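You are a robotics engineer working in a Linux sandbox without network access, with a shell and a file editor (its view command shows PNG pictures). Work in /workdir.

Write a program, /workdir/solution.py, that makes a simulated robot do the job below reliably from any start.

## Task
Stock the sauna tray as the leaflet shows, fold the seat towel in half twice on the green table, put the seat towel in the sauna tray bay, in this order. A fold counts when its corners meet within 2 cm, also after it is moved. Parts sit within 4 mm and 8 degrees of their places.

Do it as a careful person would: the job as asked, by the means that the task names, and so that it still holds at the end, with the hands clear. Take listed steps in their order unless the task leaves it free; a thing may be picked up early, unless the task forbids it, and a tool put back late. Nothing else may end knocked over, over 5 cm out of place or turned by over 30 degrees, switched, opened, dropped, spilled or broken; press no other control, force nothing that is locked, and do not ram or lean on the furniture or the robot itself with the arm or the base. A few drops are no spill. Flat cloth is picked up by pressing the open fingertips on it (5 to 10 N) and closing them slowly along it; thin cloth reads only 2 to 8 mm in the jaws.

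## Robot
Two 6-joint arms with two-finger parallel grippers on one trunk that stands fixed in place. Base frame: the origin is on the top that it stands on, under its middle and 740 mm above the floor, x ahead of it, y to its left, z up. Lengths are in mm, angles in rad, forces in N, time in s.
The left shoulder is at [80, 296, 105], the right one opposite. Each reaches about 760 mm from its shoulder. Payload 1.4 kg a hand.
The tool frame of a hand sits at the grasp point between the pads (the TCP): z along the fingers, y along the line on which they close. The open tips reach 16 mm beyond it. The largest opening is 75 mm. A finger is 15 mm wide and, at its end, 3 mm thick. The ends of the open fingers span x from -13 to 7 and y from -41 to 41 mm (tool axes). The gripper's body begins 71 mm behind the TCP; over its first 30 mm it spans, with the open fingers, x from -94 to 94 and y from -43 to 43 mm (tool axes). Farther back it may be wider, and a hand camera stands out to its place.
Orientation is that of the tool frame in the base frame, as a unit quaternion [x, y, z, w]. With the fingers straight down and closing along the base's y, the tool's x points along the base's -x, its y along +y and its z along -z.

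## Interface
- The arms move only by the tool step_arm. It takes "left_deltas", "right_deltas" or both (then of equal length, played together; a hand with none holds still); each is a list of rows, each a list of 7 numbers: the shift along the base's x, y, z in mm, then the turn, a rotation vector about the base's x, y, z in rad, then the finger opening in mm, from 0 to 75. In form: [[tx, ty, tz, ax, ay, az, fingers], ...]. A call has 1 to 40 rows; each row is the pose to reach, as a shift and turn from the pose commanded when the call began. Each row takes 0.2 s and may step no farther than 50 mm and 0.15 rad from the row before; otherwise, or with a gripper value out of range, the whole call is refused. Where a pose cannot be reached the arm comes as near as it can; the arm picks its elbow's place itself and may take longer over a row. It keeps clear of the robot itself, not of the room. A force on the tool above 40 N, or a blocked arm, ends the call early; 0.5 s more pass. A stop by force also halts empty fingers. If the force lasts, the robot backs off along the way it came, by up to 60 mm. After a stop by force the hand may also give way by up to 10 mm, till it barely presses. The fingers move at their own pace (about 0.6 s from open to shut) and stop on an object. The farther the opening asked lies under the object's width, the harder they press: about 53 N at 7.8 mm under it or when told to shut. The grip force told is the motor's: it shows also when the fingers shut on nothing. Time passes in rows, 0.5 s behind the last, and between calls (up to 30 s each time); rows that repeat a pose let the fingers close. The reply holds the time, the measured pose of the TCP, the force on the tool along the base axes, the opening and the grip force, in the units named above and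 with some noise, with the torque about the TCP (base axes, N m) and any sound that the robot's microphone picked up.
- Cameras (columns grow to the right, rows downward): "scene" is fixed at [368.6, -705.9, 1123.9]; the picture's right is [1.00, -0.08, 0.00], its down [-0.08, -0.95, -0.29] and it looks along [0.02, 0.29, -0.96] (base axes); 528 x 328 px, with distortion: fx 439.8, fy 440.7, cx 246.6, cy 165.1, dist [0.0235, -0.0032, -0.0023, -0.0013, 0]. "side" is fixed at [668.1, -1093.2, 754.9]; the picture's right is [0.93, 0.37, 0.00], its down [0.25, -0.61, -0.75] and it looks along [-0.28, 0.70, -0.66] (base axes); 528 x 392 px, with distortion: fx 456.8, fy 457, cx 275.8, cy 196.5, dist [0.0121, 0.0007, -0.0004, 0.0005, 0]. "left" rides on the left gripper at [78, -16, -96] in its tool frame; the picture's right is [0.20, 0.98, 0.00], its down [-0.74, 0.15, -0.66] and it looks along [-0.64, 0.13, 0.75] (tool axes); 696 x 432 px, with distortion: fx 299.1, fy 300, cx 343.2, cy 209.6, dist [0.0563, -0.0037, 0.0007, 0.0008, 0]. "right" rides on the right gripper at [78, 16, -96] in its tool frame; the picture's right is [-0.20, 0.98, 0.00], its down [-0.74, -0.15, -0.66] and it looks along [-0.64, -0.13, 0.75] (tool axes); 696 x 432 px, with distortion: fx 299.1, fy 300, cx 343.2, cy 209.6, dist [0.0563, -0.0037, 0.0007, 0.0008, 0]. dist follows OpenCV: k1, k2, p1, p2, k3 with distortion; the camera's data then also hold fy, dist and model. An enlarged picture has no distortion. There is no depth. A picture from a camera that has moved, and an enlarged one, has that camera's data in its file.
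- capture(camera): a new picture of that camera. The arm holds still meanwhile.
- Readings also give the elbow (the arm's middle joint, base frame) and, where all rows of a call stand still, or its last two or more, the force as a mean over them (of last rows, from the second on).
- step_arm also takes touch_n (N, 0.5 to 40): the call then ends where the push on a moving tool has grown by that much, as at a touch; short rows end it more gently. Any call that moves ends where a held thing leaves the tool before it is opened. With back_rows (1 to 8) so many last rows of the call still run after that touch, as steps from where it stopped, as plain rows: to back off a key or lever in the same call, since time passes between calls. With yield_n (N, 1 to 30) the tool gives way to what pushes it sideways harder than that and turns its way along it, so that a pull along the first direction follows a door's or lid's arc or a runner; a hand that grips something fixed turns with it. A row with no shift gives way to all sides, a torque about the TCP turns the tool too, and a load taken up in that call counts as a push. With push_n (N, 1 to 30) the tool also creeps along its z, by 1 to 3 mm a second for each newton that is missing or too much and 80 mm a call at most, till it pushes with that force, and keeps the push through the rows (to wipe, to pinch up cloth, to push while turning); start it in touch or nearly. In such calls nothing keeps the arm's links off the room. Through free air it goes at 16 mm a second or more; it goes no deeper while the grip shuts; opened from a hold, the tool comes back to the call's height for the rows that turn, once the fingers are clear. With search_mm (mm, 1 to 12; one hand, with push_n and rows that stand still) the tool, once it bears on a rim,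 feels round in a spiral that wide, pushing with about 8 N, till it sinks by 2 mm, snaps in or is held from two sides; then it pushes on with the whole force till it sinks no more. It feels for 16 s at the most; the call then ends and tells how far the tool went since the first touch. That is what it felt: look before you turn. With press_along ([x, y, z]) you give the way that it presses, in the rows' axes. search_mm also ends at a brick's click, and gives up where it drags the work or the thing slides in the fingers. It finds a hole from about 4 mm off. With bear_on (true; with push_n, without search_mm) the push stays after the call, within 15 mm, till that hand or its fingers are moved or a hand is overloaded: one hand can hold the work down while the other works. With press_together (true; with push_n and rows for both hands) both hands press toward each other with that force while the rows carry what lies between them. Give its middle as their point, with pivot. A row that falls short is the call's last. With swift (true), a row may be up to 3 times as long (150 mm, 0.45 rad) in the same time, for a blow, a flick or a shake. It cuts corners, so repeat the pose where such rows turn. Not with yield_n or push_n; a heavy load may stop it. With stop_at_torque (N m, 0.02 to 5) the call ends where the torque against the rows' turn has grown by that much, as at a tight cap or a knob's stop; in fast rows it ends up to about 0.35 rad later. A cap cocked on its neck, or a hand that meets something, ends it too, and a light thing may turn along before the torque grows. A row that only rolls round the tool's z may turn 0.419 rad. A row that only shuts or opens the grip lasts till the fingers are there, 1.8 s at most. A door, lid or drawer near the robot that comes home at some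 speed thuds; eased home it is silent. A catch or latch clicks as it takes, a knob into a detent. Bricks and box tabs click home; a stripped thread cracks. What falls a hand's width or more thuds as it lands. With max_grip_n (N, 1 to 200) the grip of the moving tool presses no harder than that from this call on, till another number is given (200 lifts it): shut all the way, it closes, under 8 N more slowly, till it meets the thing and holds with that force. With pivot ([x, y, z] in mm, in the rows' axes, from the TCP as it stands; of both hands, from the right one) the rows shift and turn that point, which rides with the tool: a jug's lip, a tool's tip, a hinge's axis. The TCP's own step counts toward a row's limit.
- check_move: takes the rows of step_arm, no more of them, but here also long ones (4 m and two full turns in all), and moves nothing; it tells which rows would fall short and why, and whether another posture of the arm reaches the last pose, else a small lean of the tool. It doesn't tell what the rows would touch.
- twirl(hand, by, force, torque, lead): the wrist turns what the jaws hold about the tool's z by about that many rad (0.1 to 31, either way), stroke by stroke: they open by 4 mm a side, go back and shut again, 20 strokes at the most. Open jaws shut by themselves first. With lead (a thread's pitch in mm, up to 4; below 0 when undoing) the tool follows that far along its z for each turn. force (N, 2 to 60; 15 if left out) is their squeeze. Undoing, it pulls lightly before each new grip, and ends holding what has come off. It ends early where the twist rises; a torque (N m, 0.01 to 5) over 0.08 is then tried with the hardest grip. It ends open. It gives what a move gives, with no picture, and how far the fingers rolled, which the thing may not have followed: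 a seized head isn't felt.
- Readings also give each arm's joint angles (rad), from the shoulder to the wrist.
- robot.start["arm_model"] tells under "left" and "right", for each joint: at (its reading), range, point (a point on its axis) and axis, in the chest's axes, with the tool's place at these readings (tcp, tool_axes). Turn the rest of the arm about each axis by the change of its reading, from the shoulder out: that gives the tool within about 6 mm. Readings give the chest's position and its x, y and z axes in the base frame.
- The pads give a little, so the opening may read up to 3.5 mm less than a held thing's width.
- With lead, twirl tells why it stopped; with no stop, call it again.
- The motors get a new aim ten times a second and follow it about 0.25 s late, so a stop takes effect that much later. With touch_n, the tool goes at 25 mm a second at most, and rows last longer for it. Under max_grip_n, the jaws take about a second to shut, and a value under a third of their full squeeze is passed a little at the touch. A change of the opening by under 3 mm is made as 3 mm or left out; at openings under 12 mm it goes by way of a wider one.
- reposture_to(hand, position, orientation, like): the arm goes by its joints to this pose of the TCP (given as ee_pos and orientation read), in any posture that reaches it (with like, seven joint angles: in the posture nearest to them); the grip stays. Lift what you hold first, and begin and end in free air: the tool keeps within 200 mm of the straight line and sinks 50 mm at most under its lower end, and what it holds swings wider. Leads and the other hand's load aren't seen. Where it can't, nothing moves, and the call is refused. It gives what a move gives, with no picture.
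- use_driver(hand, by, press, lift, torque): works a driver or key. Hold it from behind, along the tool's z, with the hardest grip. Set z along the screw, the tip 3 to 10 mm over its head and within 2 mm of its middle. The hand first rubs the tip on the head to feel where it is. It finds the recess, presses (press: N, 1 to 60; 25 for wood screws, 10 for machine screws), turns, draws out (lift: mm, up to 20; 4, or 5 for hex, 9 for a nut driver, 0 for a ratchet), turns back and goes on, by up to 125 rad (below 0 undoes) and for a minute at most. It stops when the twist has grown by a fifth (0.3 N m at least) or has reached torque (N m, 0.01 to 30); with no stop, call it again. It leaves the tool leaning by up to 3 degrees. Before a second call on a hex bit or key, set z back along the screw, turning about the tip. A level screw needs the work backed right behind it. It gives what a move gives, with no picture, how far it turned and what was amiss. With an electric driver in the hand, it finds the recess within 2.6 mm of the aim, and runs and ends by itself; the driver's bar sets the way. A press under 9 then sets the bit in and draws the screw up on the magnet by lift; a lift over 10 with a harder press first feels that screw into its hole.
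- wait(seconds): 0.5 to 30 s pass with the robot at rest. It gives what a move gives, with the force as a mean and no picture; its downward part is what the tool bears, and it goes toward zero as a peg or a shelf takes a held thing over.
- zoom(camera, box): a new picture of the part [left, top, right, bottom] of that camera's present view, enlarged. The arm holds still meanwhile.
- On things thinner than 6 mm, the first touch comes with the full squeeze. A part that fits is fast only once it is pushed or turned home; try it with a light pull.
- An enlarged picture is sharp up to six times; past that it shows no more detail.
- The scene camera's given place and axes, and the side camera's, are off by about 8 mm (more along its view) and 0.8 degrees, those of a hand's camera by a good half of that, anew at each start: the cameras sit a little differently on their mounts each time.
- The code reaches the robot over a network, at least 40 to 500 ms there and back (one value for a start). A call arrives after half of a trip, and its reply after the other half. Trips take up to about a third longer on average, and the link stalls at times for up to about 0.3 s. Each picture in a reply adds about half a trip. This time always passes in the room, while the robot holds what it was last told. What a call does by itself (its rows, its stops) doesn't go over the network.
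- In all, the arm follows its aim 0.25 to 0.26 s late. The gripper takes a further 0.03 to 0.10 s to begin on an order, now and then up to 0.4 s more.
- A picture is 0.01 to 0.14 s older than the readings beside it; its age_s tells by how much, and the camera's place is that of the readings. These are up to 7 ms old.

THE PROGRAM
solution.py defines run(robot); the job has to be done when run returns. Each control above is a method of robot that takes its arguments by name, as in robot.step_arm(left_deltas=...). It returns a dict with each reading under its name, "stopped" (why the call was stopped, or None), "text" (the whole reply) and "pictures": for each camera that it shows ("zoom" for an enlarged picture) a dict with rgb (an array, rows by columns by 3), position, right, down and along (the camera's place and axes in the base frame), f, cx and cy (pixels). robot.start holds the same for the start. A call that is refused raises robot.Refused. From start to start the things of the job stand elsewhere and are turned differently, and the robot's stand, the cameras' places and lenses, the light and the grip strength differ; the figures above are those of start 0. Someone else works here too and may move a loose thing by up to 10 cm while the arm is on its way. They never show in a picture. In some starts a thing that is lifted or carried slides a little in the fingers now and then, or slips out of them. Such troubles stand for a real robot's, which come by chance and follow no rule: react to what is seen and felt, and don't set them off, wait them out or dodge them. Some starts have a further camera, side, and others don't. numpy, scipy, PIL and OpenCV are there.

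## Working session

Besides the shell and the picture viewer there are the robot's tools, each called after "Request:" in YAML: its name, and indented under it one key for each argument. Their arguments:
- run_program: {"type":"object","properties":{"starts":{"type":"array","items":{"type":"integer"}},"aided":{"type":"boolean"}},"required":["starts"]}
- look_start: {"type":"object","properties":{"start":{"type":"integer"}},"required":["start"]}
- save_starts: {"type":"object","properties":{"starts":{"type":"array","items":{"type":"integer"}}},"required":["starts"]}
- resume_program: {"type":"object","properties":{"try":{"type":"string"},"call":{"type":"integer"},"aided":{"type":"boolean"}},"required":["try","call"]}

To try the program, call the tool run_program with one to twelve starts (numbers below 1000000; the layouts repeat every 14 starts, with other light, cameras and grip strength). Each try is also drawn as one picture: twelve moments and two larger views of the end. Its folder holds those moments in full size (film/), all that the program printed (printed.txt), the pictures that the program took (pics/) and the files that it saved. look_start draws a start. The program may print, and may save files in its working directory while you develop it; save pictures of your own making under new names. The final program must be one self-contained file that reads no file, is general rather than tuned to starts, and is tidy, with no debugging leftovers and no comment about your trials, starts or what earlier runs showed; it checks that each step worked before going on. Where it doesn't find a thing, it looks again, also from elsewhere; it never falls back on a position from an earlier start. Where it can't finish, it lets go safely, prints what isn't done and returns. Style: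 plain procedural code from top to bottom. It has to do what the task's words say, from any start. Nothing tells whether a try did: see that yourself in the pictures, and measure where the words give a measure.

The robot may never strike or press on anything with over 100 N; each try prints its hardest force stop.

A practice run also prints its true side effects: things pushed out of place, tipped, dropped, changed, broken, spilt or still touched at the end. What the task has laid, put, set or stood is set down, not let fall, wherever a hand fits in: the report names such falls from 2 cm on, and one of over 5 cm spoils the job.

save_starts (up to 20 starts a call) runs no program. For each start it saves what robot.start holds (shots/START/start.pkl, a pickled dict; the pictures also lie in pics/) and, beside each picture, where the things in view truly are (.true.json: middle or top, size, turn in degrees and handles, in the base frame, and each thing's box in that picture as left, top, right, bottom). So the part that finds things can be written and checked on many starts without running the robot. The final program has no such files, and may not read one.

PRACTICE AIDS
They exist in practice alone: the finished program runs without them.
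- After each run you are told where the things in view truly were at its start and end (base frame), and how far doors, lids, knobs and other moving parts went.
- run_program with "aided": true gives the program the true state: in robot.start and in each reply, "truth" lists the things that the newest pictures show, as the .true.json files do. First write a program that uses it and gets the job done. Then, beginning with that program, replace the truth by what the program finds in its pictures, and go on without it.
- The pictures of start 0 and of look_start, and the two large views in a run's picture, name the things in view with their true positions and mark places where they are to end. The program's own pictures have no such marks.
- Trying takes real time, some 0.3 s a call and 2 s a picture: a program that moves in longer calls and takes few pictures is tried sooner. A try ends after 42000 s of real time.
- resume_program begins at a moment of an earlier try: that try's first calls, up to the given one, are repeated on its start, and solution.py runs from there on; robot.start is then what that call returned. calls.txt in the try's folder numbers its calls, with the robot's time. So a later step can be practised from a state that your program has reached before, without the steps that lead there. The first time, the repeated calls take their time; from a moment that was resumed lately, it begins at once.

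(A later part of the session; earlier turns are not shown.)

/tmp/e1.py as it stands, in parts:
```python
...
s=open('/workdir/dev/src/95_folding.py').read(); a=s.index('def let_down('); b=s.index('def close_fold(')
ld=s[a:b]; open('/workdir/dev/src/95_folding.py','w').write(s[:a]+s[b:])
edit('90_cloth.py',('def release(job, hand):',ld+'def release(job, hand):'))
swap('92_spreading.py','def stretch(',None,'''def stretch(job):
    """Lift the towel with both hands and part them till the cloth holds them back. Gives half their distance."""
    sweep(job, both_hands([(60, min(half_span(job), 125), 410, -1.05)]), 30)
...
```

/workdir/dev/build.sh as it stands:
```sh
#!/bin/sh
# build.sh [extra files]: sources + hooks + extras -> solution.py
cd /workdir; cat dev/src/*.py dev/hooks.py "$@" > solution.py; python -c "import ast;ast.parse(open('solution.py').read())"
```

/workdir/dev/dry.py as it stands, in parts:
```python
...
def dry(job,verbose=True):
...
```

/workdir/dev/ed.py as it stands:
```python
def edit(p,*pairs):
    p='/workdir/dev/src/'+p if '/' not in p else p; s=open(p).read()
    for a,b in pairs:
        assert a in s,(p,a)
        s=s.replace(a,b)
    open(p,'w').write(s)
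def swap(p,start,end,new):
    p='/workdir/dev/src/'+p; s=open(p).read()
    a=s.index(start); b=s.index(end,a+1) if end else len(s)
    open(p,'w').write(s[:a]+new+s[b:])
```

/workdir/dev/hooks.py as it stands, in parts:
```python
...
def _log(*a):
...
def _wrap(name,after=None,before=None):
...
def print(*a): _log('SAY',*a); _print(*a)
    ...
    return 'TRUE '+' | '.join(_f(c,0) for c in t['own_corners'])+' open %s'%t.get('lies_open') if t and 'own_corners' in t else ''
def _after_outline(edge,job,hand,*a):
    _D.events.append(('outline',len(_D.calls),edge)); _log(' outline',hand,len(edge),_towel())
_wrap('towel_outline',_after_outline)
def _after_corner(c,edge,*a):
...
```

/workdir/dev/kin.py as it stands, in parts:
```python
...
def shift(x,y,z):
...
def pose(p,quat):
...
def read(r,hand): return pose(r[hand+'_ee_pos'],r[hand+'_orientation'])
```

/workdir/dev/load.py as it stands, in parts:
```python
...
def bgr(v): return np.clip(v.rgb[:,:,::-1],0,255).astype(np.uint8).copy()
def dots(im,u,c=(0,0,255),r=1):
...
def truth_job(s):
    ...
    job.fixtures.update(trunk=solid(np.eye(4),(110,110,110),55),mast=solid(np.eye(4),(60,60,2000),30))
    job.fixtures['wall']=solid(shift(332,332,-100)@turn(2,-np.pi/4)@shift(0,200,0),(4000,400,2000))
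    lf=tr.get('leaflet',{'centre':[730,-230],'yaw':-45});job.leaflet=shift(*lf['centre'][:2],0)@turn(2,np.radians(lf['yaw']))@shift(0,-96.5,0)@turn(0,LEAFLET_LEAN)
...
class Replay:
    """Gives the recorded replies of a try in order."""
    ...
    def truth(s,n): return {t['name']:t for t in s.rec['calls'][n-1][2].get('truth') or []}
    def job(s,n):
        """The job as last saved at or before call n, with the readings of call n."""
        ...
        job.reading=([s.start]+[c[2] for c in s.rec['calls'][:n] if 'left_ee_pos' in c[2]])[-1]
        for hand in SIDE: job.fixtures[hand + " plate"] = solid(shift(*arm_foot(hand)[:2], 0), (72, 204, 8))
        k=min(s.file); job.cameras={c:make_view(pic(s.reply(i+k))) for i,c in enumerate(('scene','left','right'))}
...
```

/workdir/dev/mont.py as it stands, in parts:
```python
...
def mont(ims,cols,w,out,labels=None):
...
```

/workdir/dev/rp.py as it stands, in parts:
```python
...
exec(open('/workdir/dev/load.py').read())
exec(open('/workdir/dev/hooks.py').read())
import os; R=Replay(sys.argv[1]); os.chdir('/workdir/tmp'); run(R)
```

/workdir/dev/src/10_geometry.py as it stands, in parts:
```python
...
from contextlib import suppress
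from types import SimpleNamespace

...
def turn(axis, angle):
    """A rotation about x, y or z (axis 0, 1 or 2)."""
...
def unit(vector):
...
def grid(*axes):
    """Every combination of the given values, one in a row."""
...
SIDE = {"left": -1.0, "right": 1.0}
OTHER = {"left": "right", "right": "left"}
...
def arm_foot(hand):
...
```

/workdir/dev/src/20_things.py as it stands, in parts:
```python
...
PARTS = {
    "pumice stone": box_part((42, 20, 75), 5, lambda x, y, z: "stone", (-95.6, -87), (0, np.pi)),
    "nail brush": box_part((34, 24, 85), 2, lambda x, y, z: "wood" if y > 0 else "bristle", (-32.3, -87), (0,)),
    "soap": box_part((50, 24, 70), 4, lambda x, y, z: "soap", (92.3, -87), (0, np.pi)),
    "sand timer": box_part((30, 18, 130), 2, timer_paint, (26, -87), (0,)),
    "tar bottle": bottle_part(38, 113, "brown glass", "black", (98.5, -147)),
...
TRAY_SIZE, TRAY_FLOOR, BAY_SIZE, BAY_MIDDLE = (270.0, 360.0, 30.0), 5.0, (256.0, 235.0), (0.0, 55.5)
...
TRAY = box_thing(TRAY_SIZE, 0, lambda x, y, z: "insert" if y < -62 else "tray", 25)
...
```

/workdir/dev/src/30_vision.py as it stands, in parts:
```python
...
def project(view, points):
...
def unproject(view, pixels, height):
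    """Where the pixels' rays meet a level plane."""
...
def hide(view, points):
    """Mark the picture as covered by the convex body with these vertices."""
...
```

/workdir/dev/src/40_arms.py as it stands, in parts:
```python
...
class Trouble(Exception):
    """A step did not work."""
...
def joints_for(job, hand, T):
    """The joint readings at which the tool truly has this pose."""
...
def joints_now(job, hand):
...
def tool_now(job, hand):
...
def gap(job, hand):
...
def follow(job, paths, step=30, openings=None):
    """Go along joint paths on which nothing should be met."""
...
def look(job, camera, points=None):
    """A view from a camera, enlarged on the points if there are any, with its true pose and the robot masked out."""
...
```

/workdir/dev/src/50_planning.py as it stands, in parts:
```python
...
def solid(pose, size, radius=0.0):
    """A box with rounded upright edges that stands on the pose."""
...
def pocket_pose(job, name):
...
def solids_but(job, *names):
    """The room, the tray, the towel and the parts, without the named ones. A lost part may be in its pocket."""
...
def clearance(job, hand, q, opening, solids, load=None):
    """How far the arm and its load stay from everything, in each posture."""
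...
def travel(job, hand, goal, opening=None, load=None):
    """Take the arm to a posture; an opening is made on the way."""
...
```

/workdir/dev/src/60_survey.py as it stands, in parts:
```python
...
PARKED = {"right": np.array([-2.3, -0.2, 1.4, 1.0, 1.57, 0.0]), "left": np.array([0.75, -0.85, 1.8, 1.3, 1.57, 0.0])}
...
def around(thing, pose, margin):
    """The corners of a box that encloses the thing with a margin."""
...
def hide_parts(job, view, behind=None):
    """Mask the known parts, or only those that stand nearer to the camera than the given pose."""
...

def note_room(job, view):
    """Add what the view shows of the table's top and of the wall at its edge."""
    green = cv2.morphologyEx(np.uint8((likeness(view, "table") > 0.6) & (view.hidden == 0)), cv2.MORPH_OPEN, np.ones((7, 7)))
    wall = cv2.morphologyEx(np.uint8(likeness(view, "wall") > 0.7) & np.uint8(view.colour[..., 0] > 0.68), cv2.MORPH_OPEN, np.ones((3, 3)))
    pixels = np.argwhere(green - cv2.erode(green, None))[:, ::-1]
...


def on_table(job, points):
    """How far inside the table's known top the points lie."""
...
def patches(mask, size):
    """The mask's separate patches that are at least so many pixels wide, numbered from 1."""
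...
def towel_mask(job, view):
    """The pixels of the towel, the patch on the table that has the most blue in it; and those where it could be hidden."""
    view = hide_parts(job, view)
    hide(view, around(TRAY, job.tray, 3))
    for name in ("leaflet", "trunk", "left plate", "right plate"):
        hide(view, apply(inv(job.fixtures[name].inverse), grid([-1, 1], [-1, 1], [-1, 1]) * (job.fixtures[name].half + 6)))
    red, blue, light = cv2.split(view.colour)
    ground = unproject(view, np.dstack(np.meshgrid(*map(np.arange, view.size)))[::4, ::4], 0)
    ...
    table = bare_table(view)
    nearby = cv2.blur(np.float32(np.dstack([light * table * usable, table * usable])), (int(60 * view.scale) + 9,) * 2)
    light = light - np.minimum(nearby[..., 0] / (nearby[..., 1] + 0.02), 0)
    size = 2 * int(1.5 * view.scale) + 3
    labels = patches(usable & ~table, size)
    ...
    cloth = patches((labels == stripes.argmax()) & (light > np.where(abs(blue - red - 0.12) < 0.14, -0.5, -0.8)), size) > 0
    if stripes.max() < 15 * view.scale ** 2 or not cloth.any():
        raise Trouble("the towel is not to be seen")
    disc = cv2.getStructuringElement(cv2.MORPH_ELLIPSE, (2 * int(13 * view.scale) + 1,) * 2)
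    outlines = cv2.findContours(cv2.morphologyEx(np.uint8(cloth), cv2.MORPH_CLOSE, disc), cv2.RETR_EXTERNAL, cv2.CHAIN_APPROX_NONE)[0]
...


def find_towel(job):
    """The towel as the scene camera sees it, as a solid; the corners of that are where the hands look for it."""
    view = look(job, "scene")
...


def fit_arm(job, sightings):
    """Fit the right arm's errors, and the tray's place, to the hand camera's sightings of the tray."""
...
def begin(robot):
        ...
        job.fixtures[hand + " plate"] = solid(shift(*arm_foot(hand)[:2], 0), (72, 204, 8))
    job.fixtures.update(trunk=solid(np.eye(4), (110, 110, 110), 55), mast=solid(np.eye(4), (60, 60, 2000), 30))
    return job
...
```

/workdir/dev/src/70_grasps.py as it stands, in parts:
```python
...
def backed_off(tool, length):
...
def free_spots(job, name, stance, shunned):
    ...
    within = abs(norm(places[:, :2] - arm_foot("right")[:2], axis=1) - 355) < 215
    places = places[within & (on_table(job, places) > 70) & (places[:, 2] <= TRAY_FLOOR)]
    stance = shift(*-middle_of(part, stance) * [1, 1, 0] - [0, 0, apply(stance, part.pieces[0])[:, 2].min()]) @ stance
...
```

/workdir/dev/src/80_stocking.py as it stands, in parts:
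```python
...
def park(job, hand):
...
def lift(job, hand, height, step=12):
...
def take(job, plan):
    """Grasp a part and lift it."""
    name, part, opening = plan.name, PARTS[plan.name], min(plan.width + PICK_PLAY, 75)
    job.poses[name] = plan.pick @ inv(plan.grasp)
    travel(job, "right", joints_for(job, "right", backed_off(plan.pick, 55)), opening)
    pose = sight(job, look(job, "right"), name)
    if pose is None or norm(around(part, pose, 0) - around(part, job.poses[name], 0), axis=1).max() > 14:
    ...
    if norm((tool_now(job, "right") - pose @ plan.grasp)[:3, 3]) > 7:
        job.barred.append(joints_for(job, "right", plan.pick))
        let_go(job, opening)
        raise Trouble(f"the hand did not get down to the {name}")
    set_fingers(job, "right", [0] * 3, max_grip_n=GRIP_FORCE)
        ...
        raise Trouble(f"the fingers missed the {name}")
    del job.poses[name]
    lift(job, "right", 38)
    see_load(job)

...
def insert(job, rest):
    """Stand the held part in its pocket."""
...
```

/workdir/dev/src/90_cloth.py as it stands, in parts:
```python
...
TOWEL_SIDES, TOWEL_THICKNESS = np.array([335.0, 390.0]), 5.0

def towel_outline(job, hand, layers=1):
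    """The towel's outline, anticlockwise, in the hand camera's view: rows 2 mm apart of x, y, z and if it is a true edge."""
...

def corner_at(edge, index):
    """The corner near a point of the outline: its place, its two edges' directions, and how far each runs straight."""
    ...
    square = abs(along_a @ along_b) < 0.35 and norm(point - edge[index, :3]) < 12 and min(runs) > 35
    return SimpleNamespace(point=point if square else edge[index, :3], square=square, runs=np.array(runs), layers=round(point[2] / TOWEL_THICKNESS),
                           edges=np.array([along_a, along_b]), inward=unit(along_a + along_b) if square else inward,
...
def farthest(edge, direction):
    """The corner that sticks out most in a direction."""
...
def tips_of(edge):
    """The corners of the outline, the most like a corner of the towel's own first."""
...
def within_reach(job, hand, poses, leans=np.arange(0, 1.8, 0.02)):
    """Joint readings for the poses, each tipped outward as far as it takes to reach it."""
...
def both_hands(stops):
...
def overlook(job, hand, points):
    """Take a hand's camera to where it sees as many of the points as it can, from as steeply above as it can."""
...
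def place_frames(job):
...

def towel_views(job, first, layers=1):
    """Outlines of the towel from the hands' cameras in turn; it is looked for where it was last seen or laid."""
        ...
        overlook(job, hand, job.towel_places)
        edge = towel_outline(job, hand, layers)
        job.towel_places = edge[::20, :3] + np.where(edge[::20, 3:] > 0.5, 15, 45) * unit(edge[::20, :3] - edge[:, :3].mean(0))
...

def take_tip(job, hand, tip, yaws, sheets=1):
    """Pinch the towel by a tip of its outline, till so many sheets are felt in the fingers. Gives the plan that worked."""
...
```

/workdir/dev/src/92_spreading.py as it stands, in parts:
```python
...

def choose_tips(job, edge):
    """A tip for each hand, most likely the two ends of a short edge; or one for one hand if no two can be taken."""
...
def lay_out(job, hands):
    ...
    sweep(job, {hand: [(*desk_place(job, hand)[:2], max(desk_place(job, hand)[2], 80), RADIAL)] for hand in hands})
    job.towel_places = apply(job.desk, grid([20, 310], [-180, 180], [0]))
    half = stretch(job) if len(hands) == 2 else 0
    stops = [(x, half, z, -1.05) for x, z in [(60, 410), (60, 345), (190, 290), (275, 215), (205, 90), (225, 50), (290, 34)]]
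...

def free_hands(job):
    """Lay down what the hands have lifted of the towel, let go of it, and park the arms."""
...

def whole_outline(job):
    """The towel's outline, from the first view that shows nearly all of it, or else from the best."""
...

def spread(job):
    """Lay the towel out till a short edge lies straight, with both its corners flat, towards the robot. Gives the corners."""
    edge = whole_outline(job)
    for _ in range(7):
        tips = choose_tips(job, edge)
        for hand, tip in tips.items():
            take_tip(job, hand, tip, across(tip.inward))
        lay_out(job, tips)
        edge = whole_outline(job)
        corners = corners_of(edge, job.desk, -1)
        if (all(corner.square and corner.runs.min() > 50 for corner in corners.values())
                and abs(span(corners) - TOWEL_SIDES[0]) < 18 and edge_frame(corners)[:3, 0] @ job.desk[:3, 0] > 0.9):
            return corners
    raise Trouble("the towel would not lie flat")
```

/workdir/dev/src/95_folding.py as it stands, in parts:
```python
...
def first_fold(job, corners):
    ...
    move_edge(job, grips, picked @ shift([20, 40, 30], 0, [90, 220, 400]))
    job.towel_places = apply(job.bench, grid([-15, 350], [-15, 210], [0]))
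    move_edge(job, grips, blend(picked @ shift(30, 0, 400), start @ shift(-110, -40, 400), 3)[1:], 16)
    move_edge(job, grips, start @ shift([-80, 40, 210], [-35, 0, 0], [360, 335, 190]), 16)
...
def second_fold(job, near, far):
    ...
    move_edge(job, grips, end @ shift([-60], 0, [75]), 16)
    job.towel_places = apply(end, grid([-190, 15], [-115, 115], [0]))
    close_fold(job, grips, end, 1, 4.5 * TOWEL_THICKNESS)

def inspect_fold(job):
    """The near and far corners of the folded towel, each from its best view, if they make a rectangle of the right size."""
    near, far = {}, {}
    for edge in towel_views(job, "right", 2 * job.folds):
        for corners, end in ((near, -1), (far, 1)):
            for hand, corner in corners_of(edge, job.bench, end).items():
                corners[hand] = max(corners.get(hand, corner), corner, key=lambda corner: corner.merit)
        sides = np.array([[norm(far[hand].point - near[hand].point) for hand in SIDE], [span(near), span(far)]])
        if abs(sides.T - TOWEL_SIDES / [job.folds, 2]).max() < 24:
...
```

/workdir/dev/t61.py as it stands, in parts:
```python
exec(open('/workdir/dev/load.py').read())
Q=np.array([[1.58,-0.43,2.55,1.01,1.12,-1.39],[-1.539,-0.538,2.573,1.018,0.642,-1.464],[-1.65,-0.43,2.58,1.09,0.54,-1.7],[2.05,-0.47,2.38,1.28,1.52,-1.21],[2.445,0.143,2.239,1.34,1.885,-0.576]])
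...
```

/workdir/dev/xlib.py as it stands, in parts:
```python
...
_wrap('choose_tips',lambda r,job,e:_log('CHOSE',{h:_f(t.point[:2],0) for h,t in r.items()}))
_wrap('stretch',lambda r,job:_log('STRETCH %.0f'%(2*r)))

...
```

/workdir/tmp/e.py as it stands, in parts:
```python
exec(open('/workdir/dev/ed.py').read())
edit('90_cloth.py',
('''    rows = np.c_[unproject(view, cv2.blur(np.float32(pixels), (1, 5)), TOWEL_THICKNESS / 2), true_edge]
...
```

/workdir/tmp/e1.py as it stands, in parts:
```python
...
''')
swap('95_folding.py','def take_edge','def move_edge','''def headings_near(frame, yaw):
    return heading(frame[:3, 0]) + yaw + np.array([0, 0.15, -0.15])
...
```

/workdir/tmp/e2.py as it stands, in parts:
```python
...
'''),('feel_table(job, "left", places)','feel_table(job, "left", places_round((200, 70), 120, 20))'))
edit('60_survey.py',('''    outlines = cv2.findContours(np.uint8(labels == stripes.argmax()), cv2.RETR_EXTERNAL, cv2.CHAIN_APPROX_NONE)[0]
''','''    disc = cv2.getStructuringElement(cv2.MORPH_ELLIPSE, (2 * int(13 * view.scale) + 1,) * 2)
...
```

```bash
cd /workdir/dev && python - <<'E'
from ed import *
swap('90_cloth.py','def towel_outline(','def corner_at(','''def towel_outline(job, views, layers=1):
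    """The outline that all the views allow the towel, anticlockwise: rows 2 mm apart of x, y, z and if it is a true edge."""
    origin, size, maps = np.array([-150, -750]), (950, 1150), []
    for view in views:
        mask, blind = towel_mask(job, view)
        masks = 255 * np.dstack([mask | blind, blind, cv2.dilate(blind, np.ones((9, 9)), borderValue=1)])
        for height in (0.3, layers + 0.3):
            plane = view.lens @ (inv(view.pose) @ shift(*origin, height * TOWEL_THICKNESS))[:3, [0, 1, 3]]
            maps.append(cv2.warpPerspective(masks, plane, size, flags=cv2.WARP_INVERSE_MAP | cv2.INTER_LINEAR, borderValue=(255,) * 3) > 127)
    possible, blind, doubtful = np.moveaxis(np.all(maps, 0), 2, 0)
    outlines = cv2.findContours(np.uint8(patches(possible & ~blind, 3) > 0), cv2.RETR_EXTERNAL, cv2.CHAIN_APPROX_NONE)[0]
    cells = max(outlines, key=cv2.contourArea, default=np.zeros((0, 1, 2)))[::-1, 0]
    if len(cells) < 80:
        raise Trouble("the towel is not to be seen")
    rows = np.c_[cv2.blur(np.float32(cells), (1, 3)) + origin, np.full(len(cells), layers * TOWEL_THICKNESS), ~doubtful[cells[:, 1], cells[:, 0]]]
    along = np.r_[0, np.cumsum(norm(np.diff(rows[:, :2], axis=0), axis=1))]
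    return np.stack([np.interp(np.arange(0, along[-1], 2), along, column) for column in rows.T], 1)


''')
edit('60_survey.py',('''    for name in ("leaflet", "trunk", "left plate", "right plate"):
        hide(view, apply(inv(job.fixtures[name].inverse), grid([-1, 1], [-1, 1], [-1, 1]) * (job.fixtures[name].half + 6)))
''','''    for thing in (job.fixtures["leaflet"], job.fixtures["trunk"]):
        hide(view, apply(inv(thing.inverse), grid([-1, 1], [-1, 1], [-1, 1]) * (thing.half + 5)))
    for hand in SIDE:
        hide(view, arm_foot(hand) * [1, 1, 0] + grid([-42, 42], [-108, 108], [0, 12]))
'''),('''job.fixtures[hand + " plate"] = solid(shift(*arm_foot(hand)[:2], 0), (72, 204, 8))''','''job.fixtures[hand + " foot"] = solid(shift(*arm_foot(hand)[:2], 0), (72, 230, 68))'''),
('''trunk=solid(np.eye(4), (110, 110, 110), 55)''','''trunk=solid(np.eye(4), (120, 120, 110), 30)'''))
edit('/workdir/dev/load.py',('''job.fixtures[hand + " plate"] = solid(shift(*arm_foot(hand)[:2], 0), (72, 204, 8))''','''job.fixtures[hand + " foot"] = solid(shift(*arm_foot(hand)[:2], 0), (72, 230, 68))'''),
('''    job.fixtures['wall']=solid(shift(332''','''    for hand in SIDE: job.fixtures[hand + " foot"] = solid(shift(*arm_foot(hand)[:2], 0), (72, 230, 68))
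    job.fixtures['wall']=solid(shift(332'''))
edit('70_grasps.py',("(on_table(job, places) > 70) & (places[:, 2] <= TRAY_FLOOR)]","(on_table(job, places) > 70) & (places[:, 2] <= TRAY_FLOOR) & (places[:, 0] > 50)]"))
E
cat > t76.py <<'E'
from load import *
ims=[]
for f in sys.argv[1:]:
    R=Replay(f); keys=[k[0] for k in R.rec['states'] if k[1]=='VIEW']; job=R.job(keys[-1])
    ns=max(n for n,e in R.looks.items() if e[2]=='scene'); sv=R.view(ns); sv.pose=job.scene_pose
    V=[R.view(n+1) for n in keys]
    for v in V: v.scale=v.lens[0,0]/v.pose[2,3]; note_room(job,v)
    C=np.array(R.truth(ns)['seat towel']['own_corners'])
    for name,views in (('s',[sv]),('sr',[sv,V[1]])):
        t0=time.time(); e=towel_outline(job,views); t0=time.time()-t0; out=[]
        for t in tips_of(e)[:4]:
            d=(t.point-C)[:,:2]; i=norm(d,axis=1).argmin(); out.append('#%d %3.0f %3.0f m%4.1f'%(i,*d[i],t.merit))
        print(f[-3:],'%2s'%name,'%.2f'%e[:,3].mean(),cv2.contourArea(np.float32(e[:,:2]),True)>0,' | '.join(out))
    im=bgr(sv); dots(im,project(sv,e[e[:,3]>.5,:3])); dots(im,project(sv,e[e[:,3]<.5,:3]),(255,0,0)); dots(im,project(sv,C),(0,255,255),4); ims.append(im)
mont(ims,4,400,'/workdir/tmp/m.png')
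E
python t76.py 063_start{112,113,116,120,122,123,124}
```

```text
112  s 1.00 True #1 -23 -66 m 1.9 | #3   5  -5 m-0.3 | #0  27  75 m-0.4 | #1   7   1 m-1.4
112 sr 1.00 True #1 -17 -58 m 1.3 | #3  -9   7 m 0.8 | #0  28  75 m-0.4 | #1   6  -0 m-0.6
113  s 0.99 True #3   7   3 m 1.7 | #2   0   8 m-0.7 | #1   4 -37 m-0.8 | #1   8  10 m-1.5
113 sr 1.00 True #3  -4   5 m 1.5 | #2   0   7 m-0.6 | #1  10 -45 m-1.1 | #1   5   3 m-1.4
116  s 0.84 True #3   2  -3 m 2.0 | #2   2  -5 m 1.6 | #1  26 -38 m-0.2 | #3  55 -58 m-0.4
116 sr 1.00 True #3  -1  -5 m 1.9 | #2   1  -6 m 1.5 | #1  30 -43 m 0.0 | #0  10  71 m-0.1
120  s 0.98 True #3   1   0 m 2.0 | #2   6  -2 m 1.6 | #1  21 -52 m 0.0 | #1   4   3 m-1.4
120 sr 1.00 True #3  -2  -0 m 1.8 | #2   6  -2 m 1.6 | #1   4  -1 m-0.4 | #1  23 -53 m-0.7
122  s 1.00 True #3   5   2 m 1.7 | #1  -2 -47 m 1.3 | #2   5   6 m-0.7 | #1   8   8 m-0.8
122 sr 1.00 True #1  -2 -47 m 1.3 | #3 -58   8 m 1.0 | #3  -1  -5 m 0.1 | #3   4 -77 m-0.2
123  s 1.00 True #3   4   1 m 1.8 | #1  10 -56 m 1.2 | #2   7   0 m-0.8 | #1   6   3 m-1.5
123 sr 1.00 True #3   1  -2 m 1.8 | #1  11 -56 m 1.1 | #2   2   3 m-1.2 | #2  93  23 m-1.2
124  s 0.55 True #0 -25 108 m 1.6 | #2  44  11 m-0.4 | #2 -16  54 m-0.4 | #3 -23  41 m-0.9
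124 sr 0.98 True #2  -3  -1 m 1.7 | #1   7 -68 m 1.6 | #3  -3  10 m-0.4 | #3  51 -34 m-0.6
```

View /workdir/tmp/m.png

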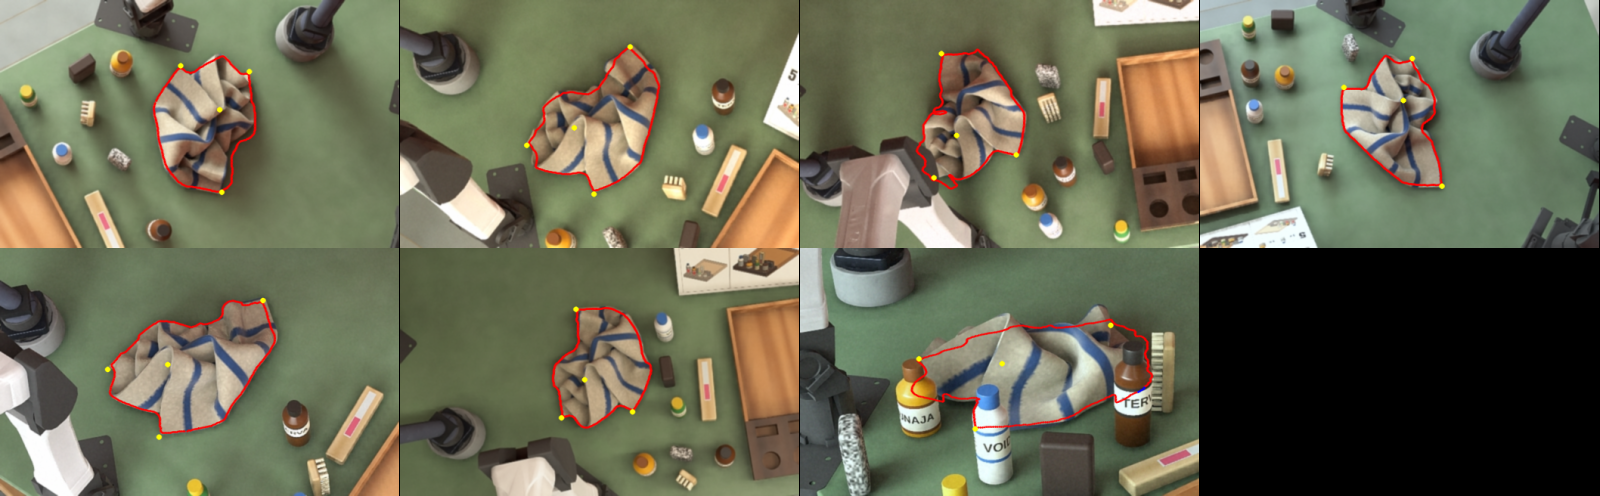

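```bash
cd /workdir/dev && cat dry.py t60.py
```

```text
# kinematic stand-in for the robot: no pictures, arms go where told
exec(open('/workdir/dev/load.py').read())
def dry(job,verbose=True):
    G=globals()
    def play(job,paths,openings=None,**o):
        job.reading=dict(job.reading); b={h:np.vstack(body_now(job,h))[None,::2] for h in SIDE}; rs=[]
        for h,p in paths.items():
            op=np.broadcast_to((openings or {}).get(h,job.arms[h].opening),len(p))[-1]; job.arms[h].opening=op
            r,w=own_clearance(job,h,p,max(op,4),solids_but(job,'towel')); b[h]=w[:,::2]
            q=p[-1]
            if 'push_n' in o and len(set(np.round(p[:,0],6)))==1: q=joints_for(job,h,shift(0,0,min(0,24-true_links(job,h,q)[3][2,3]))@true_links(job,h,q)[3])
            job.reading[h+'_joint angles']=np.insert(q,2,0); job.reading[h+'_finger_gap']=op or job.dry_gap; job.reading[h+'_grasp_force']=55
            T=tool_now(job,h); rs.append('%s %s lean %.0f room %.0f'%(h[0],T[:3,3].round(),np.degrees(np.arccos(-T[2,2])),r.min()))
        if verbose: print(len(p),' | '.join(rs),'pair %.0f'%apart(b['left'],b['right']).min())
    G['play']=play; job.dry_gap=4.3
def rect(T,sx,sy,layers):
    c=apply(T,np.array([[0,-sy/2,0],[sx,-sy/2,0],[sx,sy/2,0],[0,sy/2,0.]])); 
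    P=np.vstack([np.linspace(a,b,int(norm(b-a)/2),endpoint=False) for a,b in zip(c,np.roll(c,-1,0))]); P[:,2]=5*layers
    return np.c_[P,np.ones(len(P))]
exec(open('/workdir/dev/dry.py').read())
for run,n in [('058_start2',495),('057_start2',504),('056_start2',503)]:
    R=Replay(run); job=R.job(n); v=R.view(n)
    cloth = np.float32(v.colour[..., 1] - v.colour[..., 0] > -0.42)
    floor = grid(*np.outer(BAY_SIZE, np.linspace(-0.49, 0.49, 40)), [20]) + [*BAY_MIDDLE, 0]
    rim = edge_rectangle(*BAY_MIDDLE, TRAY_SIZE[2], *np.add(BAY_SIZE, 4), 5)[:, :3]
    print([sample(cloth, project(v, apply(job.tray, points))).mean() for points in (floor, rim[rim[:, 1] > -50])],PACKET.prod() / np.prod(BAY_SIZE))
R=Replay('060_start2'); job=R.job(344); dry(job)
for h in SIDE: job.arms[h].sheets=1; job.arms[h].opening=0
print(job.desk[:2,3],heading(job.desk[:3,0]),job.bench[:2,3],heading(job.bench[:3,0]))
def stretch(job):
    sweep(job, both_hands([(60, 155, 410, -1.05)])); return 155
_sw=sweep
def sweep(job,ways,step=22):
    for i in range(len(ways['left'])): _sw(job,{h:w[i:i+1] for h,w in ways.items()})
lay_out(job,SIDE)
```

```bash
cd /workdir/dev && python - <<'E'
from ed import *
edit('60_survey.py',('''    view = hide_parts(job, view)
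    hide(view, around(TRAY, job.tray, 3))
''','''    note_room(job, view)
    view, scale = hide_parts(job, view), view.lens[0, 0] / view.pose[2, 3]
    hide(view, around(TRAY, job.tray, 3))
'''),("int(60 * view.scale)","int(60 * scale)"),("2 * int(1.5 * view.scale) + 3","2 * int(1.5 * scale) + 3"),("15 * view.scale ** 2","15 * scale ** 2"),("int(13 * view.scale)","int(12 * scale)"))
swap('60_survey.py','def find_towel(','def fit_arm(','''def view_towel(job):
    """The scene camera's view, enlarged on the towel."""
    view = look(job, "scene")
    points = unproject(view, np.argwhere(towel_mask(job, view)[0])[:, ::-1], 0)
    return look(job, "scene", grid(*zip(points.min(0) - [50, 50, 0], points.max(0) + [50, 50, 0])))


def find_towel(job):
    """The towel as a solid."""
    view = view_towel(job)
    (x, y), size, degrees = cv2.minAreaRect(np.float32(unproject(view, np.argwhere(towel_mask(job, view)[0])[:, ::-1], 20)[:, :2]))
    return solid(shift(x, y, 0) @ turn(2, np.radians(degrees)), (size[0] - 15, size[1] - 15, 50), min(size) / 2 - 8)


''')
edit('90_cloth.py',("square=square, runs=np.array(runs), layers=","index=index, square=square, runs=np.array(runs),\n                           layers="),
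("TOWEL_THICKNESS),\n                           edges=np.array([along_a, along_b]), inward","TOWEL_THICKNESS), edges=np.array([along_a, along_b]),\n                           inward"))
swap('90_cloth.py','def towel_views(','def take_tip(','''def towel_outlines(job, layers=1):
    """Outlines of the towel by the scene camera, then with one hand's camera added after the other, then by these alone."""
    for hand in SIDE:
        park(job, hand)
    views = [view_towel(job)]
    for hand in ("right", "left"):
        edge = towel_outline(job, views, layers)
        yield edge
        overlook(job, hand, edge[::20, :3] + 20 * unit(edge[::20, :3] - edge[:, :3].mean(0)))
        views.append(look(job, hand))
        park(job, hand)
    yield towel_outline(job, views, layers)
    yield towel_outline(job, views[1:], layers)


def closer_look(job, hand, tip, yaws):
    """Take a hand, from above, to where it could pinch a tip of the towel. Gives the tip as its camera sees it from there."""
    if not holds_cloth(job, OTHER[hand]):
        park(job, OTHER[hand])
    way = within_reach(job, hand, shift(0, 0, [45, 60, 75, 90, 105]) @ plan_pinch(job, hand, tip, yaws, 33).poses[0])
    way = way[:1 + np.cumprod(clearance(job, hand, way[1:], 75, solids_but(job)) > 2).sum()]
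    travel(job, hand, way[-1], 75)
    follow(job, {hand: np.vstack([joints_now(job, hand), way[::-1]])})
    edge = towel_outline(job, [look(job, hand)], tip.layers)
    away = norm(edge[:, :3] - tip.point, axis=1)
    edge[:, 3] *= away < 55
    closer = farthest(edge, -tip.inward)
    if not edge[:, 3].any() or away[closer.index] > 50:
        raise Trouble("the towel is no longer where it was")
    return closer if closer.square or not tip.square or edge[away < 25, 3].all() else tip


''')
edit('95_folding.py',("towel_outline(job, hand, layers)","towel_outline(job, [look(job, hand)], layers)"),
("    job.towel_places = apply(job.bench, grid([-15, 350], [-15, 210], [0]))\n",""),("    job.towel_places = apply(end, grid([-190, 15], [-115, 115], [0]))\n",""),
('''each from its best view, if they make a rectangle of the right size."""
    near, far = {}, {}
    for edge in towel_views(job, "right", 2 * job.folds):
        for corners, end in ((near, -1), (far, 1)):
            for hand, corner in corners_of(edge, job.bench, end).items():
                corners[hand] = max(corners.get(hand, corner), corner, key=lambda corner: corner.merit)
''','''if they make a rectangle of the right size."""
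    for edge in towel_outlines(job, 2 * job.folds):
        near, far = corners_of(edge, job.bench, -1), corners_of(edge, job.bench, 1)
'''))
edit('92_spreading.py',("    job.towel_places = apply(job.desk, grid([20, 310], [-180, 180], [0]))\n",""))
edit('99_run.py',("    find_towel(job)\n",""))
edit('/workdir/dev/hooks.py',("def _after_outline(edge,job,hand,*a):\n","def _after_outline(edge,job,views,*a):\n    hand=' '.join('%s%d'%(v.camera[0],v.call) for v in views)\n"))
E
cat > t77.py <<'E'
from load import *
for f in sys.argv[1:]:
    R=Replay(f); keys=[k[0] for k in R.rec['states'] if k[1]=='VIEW']; job=R.job(keys[-1])
    ns=max(n for n,e in R.looks.items() if e[2]=='scene'); sv=R.view(ns); sv.pose=job.scene_pose
    V=[R.view(n+1) for n in keys]
    C=np.array(R.truth(ns)['seat towel']['own_corners'])
    for name,views in (('s',[sv]),('sr',[sv,V[1]])):
        e=towel_outline(job,views); T=sorted(tips_of(e),key=lambda t:t.index); out=[]
        k=np.argmin([norm(t.point-C[2]) for t in T]); T=T[k:]+T[:k]
        for t in T:
            d=norm((t.point-C)[:,:2],axis=1); out.append('%s@%d m%.1f'%('#%d'%d.argmin() if d.min()<20 else '',2*((t.index-T[0].index)%len(e)),t.merit))
        print(f[-3:],'%2s'%name,2*len(e),' | '.join(out))
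E
python t77.py 063_start{112,113,116,120,122,123,124}
```

```text
112  s 780 #2@0 m-1.4 | #3@338 m-0.3 | @490 m-0.4 | #1@610 m-1.4 | @686 m1.9
112 sr 766 #2@0 m-1.4 | #3@346 m0.8 | @478 m-0.4 | #1@600 m-0.6 | @664 m1.3
113  s 818 #2@0 m-0.7 | #3@344 m1.7 | @402 m-1.6 | #1@634 m-1.5 | @684 m-0.8
113 sr 802 #2@0 m-0.5 | #3@340 m1.5 | @550 m-1.6 | #1@624 m-1.3 | @676 m-1.1
116  s 888 #2@0 m1.5 | #3@348 m2.0 | @600 m-1.3 | @744 m-0.2
116 sr 970 #2@0 m1.5 | #3@348 m1.8 | @492 m-0.1 | @550 m0.0 | @638 m-1.6 | @690 m-1.7 | @774 m-1.2 | @832 m0.0
120  s 856 #2@0 m1.6 | #3@340 m2.0 | #1@650 m-1.4 | @714 m0.0
120 sr 854 #2@0 m1.6 | #3@340 m1.8 | @512 m-0.9 | #1@652 m-1.1 | @716 m-0.3
122  s 812 #2@0 m-0.6 | #3@334 m1.7 | @396 m-1.2 | #1@638 m-1.5 | @692 m0.2
122 sr 804 #2@0 m-0.6 | @252 m-0.2 | #3@326 m0.1 | @386 m-0.6 | #1@630 m-1.4 | @686 m1.3
123  s 782 #2@0 m-1.0 | #3@342 m1.8 | #1@604 m-1.5 | @664 m1.2
123 sr 774 #2@0 m-1.1 | @94 m-0.5 | #3@338 m1.8 | #1@596 m-1.5 | @658 m1.2
124  s 940 @0 m-0.3 | @132 m-1.2 | @278 m-1.5 | @354 m-0.8 | @518 m1.6 | @626 m-1.3 | @784 m-0.7
124 sr 902 #2@0 m1.7 | @186 m-1.8 | @330 m-1.5 | #3@404 m1.4 | @530 m-1.8 | @586 m-1.8 | #1@668 m-0.9 | @740 m1.6 | @782 m-1.8
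```

```bash
cd /workdir/dev && python - <<'E'
from ed import *
swap('92_spreading.py','def choose_tips(','def stretch(','''def unlike_hem(edge, tips, first, second):
    """How unlike a short edge of the towel the outline is, from one of its tips on to another."""
    steps = [(tip.index - first.index) % len(edge) for tip in (second, *tips)]
    return min(abs(2 * steps[0] - TOWEL_SIDES[0]) / 25, 2) + 0.8 * min(sum(0 < step < steps[0] for step in steps), 2)


def choose_tips(job, edge):
    """A tip for each hand, most likely the two ends of a short edge; or one for one hand if no two can be taken."""
    found, options = tips_of(edge), {hand: [] for hand in SIDE}
    for tip in found[:8]:
        for hand in SIDE:
            with suppress(Trouble):
                room = plan_pinch(job, hand, tip, across(tip.inward), 31).score
                options[hand].append((tip, 0.3 * tip.merit + 0.04 * room + job.rng.uniform(0, 0.3)))
    choices = [({hand: tip}, merit - 6) for hand in SIDE for tip, merit in options[hand]]
    for left, left_merit in options["left"]:
        for right, right_merit in options["right"]:
            tips = {"left": left, "right": right}
            askew = np.arccos(edge_frame(tips)[:3, 0] @ job.desk[:3, 0])
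            unlike = min(unlike_hem(edge, found, left, right), unlike_hem(edge, found, right, left))
            if span(tips) > 190 and askew < 1.7:
                choices.append((tips, left_merit + right_merit - 0.3 * askew - unlike))
    if not choices:
        raise Trouble("the towel lies out of reach")
    return max(choices, key=lambda choice: choice[1])[0]


''')
swap('92_spreading.py','def whole_outline(',None,'''def spread(job):
    """Lay the towel out till a short edge lies straight, with both its corners flat, towards the robot. Gives the corners."""
    for attempt in range(7):
        for edge in islice(towel_outlines(job), 2):
            corners = corners_of(edge, job.desk, -1)
            if (attempt and all(corner.square and corner.runs.min() > 50 for corner in corners.values())
                    and abs(span(corners) - TOWEL_SIDES[0]) < 18 and edge_frame(corners)[:3, 0] @ job.desk[:3, 0] > 0.9):
                return corners
        try:
            tips = choose_tips(job, edge)
            for hand, tip in tips.items():
                take_tip(job, hand, tip, across(tip.inward))
            lay_out(job, tips)
        except Trouble as trouble:
            print(f"Trying again: {trouble}.")
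            free_hands(job, 0)
    raise Trouble("the towel would not lie flat")
''')
swap('92_spreading.py','def free_hands(','def spread(','''def free_hands(job, lifted=45):
    """Lay out what the hands have lifted of the towel so high, with one hand if both can't; let go, and park the arms."""
    hands = sorted((hand for hand in SIDE if tool_now(job, hand)[2, 3] > lifted), key=lambda hand: gap(job, hand))
    for count in (2, 1, 0):
        hands = [hand for hand in hands if holds_cloth(job, hand)][:count]
        idle = [hand for hand in SIDE if hand not in hands]
        for hand in SIDE:
            job.arms[hand].sheets = 1
        for hand in idle:
            release(job, hand)
        with suppress(Trouble):
            for hand in idle:
                park(job, hand)
            if hands:
                lay_out(job, hands)


''')
edit('10_geometry.py',("from types import","from itertools import islice\nfrom types import"))
edit('80_stocking.py',('''    travel(job, "right", joints_for(job, "right", backed_off(plan.pick, 55)), opening)
''','''    job.barred.append(joints_for(job, "right", plan.pick))
    travel(job, "right", joints_for(job, "right", backed_off(plan.pick, 55)), opening)
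'''),('''        job.barred.append(joints_for(job, "right", plan.pick))
        let_go''','''        let_go'''),('''    del job.poses[name]
    lift(job, "right", 38)
''','''    del job.poses[name], job.barred[-1]
    lift(job, "right", 38)
'''),('"""Grasp a part and lift it."""','"""Grasp a part and lift it. A posture in which that fails is barred for the next plans."""'))
E
python names.py
cat > t78.py <<'E'
exec(open('/workdir/dev/dry.py').read())
def stretch(job):
    sweep(job, both_hands([(60, min(half_span(job), 125), 410, -1.05)]));sweep(job, both_hands([(60, 155, 410, -1.05)])); return 155
def look(*a): return None
for s in map(int,sys.argv[1:]):
    job=truth_job(s); dry(job,len(sys.argv)==2); job.towel=None; job.poses={n:pocket_pose(job,n) for n in PARTS}
    for h in SIDE: job.arms[h].sheets=1; job.reading[h+'_joint angles']=np.insert(PARKED[h],2,0)
    place_frames(job); C=np.array(job.truth['seat towel']['own_corners'])*[1,1,0]+[0,0,5]; u=unit(C[3]-C[2])
    tips={h:SimpleNamespace(point=c,inward=turn(2,a)[:3,:3]@u,layers=1,square=True,index=0) for h,c,a in (('left',C[3],np.pi+0.3),('right',C[2],-0.15))}
    try:
        out=[]
        for h,t in tips.items():
            towel_outline=lambda *a:np.array([[*t.point,1]]); farthest=lambda *a:t
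            p=take_tip(job,h,t,across(t.inward)); out.append('%s %.1f'%(h,p.score))
        lay_out(job,tips); print(s,'ok',out)
    except Trouble as e: print(s,e,out,C[2:,:2].ravel())
E
python t78.py 0 1 2 3 4 5 6 7 8 9 10 11 12 13
```

```text
unused ['run'] twice [] lines 2314
0 the right hand has no room to pinch the towel ['left 4.5'] [ 129. -212.  345.  -72.]
1 ok ['left 5.3', 'right 6.0']
2 ok ['left 6.0', 'right 6.0']
3 ok ['left 4.5', 'right 6.0']
4 ok ['left 5.3', 'right 6.0']
5 ok ['left 5.3', 'right 6.0']
6 ok ['left 5.3', 'right 6.0']
7 ok ['left 3.7', 'right 6.0']
8 ok ['left 5.3', 'right 6.0']
9 ok ['left 5.3', 'right 6.0']
10 ok ['left 5.3', 'right 3.9']
11 ok ['left 5.3', 'right 6.0']
12 ok ['left 5.3', 'right 6.0']
13 ok ['left 5.3', 'right 6.0']<string>:13: RuntimeWarning: invalid value encountered in arccos
```

```bash
cd /workdir/dev && python - <<'E'
from ed import *
edit('92_spreading.py',('''    found, options = tips_of(edge), {hand: [] for hand in SIDE}
    for tip in found[:8]:
        for hand in SIDE:
            with suppress(Trouble):
                room = plan_pinch(job, hand, tip, across(tip.inward), 31).score
                options[hand].append((tip, 0.3 * tip.merit + 0.04 * room + job.rng.uniform(0, 0.3)))
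''','''    found = tips_of(edge)
    options = {hand: list(tips_in_reach(job, hand, edge, found[:8])) for hand in SIDE}
'''),('def choose_tips(','''def tips_in_reach(job, hand, edge, tips):
    """The tips at or close to which the hand has room to pinch, and what each is worth."""
    for tip in tips:
        for aside in (0, 14, -14, 24, -24):
            with suppress(Trouble):
                spot = corner_at(edge, (tip.index + aside) % len(edge))
                room = plan_pinch(job, hand, spot, across(spot.inward), 31).score
                if room > 1:
                    spot.index = tip.index
                    yield spot, 0.3 * tip.merit + 0.04 * room - 0.02 * abs(aside) + job.rng.uniform(0, 0.3)
                    break


def choose_tips('''))
edit('90_cloth.py',('''    edge[:, 3] *= away < 55
    closer = farthest(edge, -tip.inward)
    if not edge[:, 3].any() or away[closer.index] > 50:
''','''    closer = corner_at(edge, np.where((edge[:, 3] > 0.5) & (away < 55), edge[:, :3] @ tip.inward + 0.25 * away, np.inf).argmin())
    if away[closer.index] > 45:
'''))
edit('/workdir/dev/xlib.py',("_wrap('stretch',","_wrap('closer_look',lambda r,*a:(_log('CLOSER'),_after_corner(r,None)))\n_wrap('stretch',"))
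E
cd .. && sh dev/build.sh dev/xlib.py
```

```text
(no output)
```

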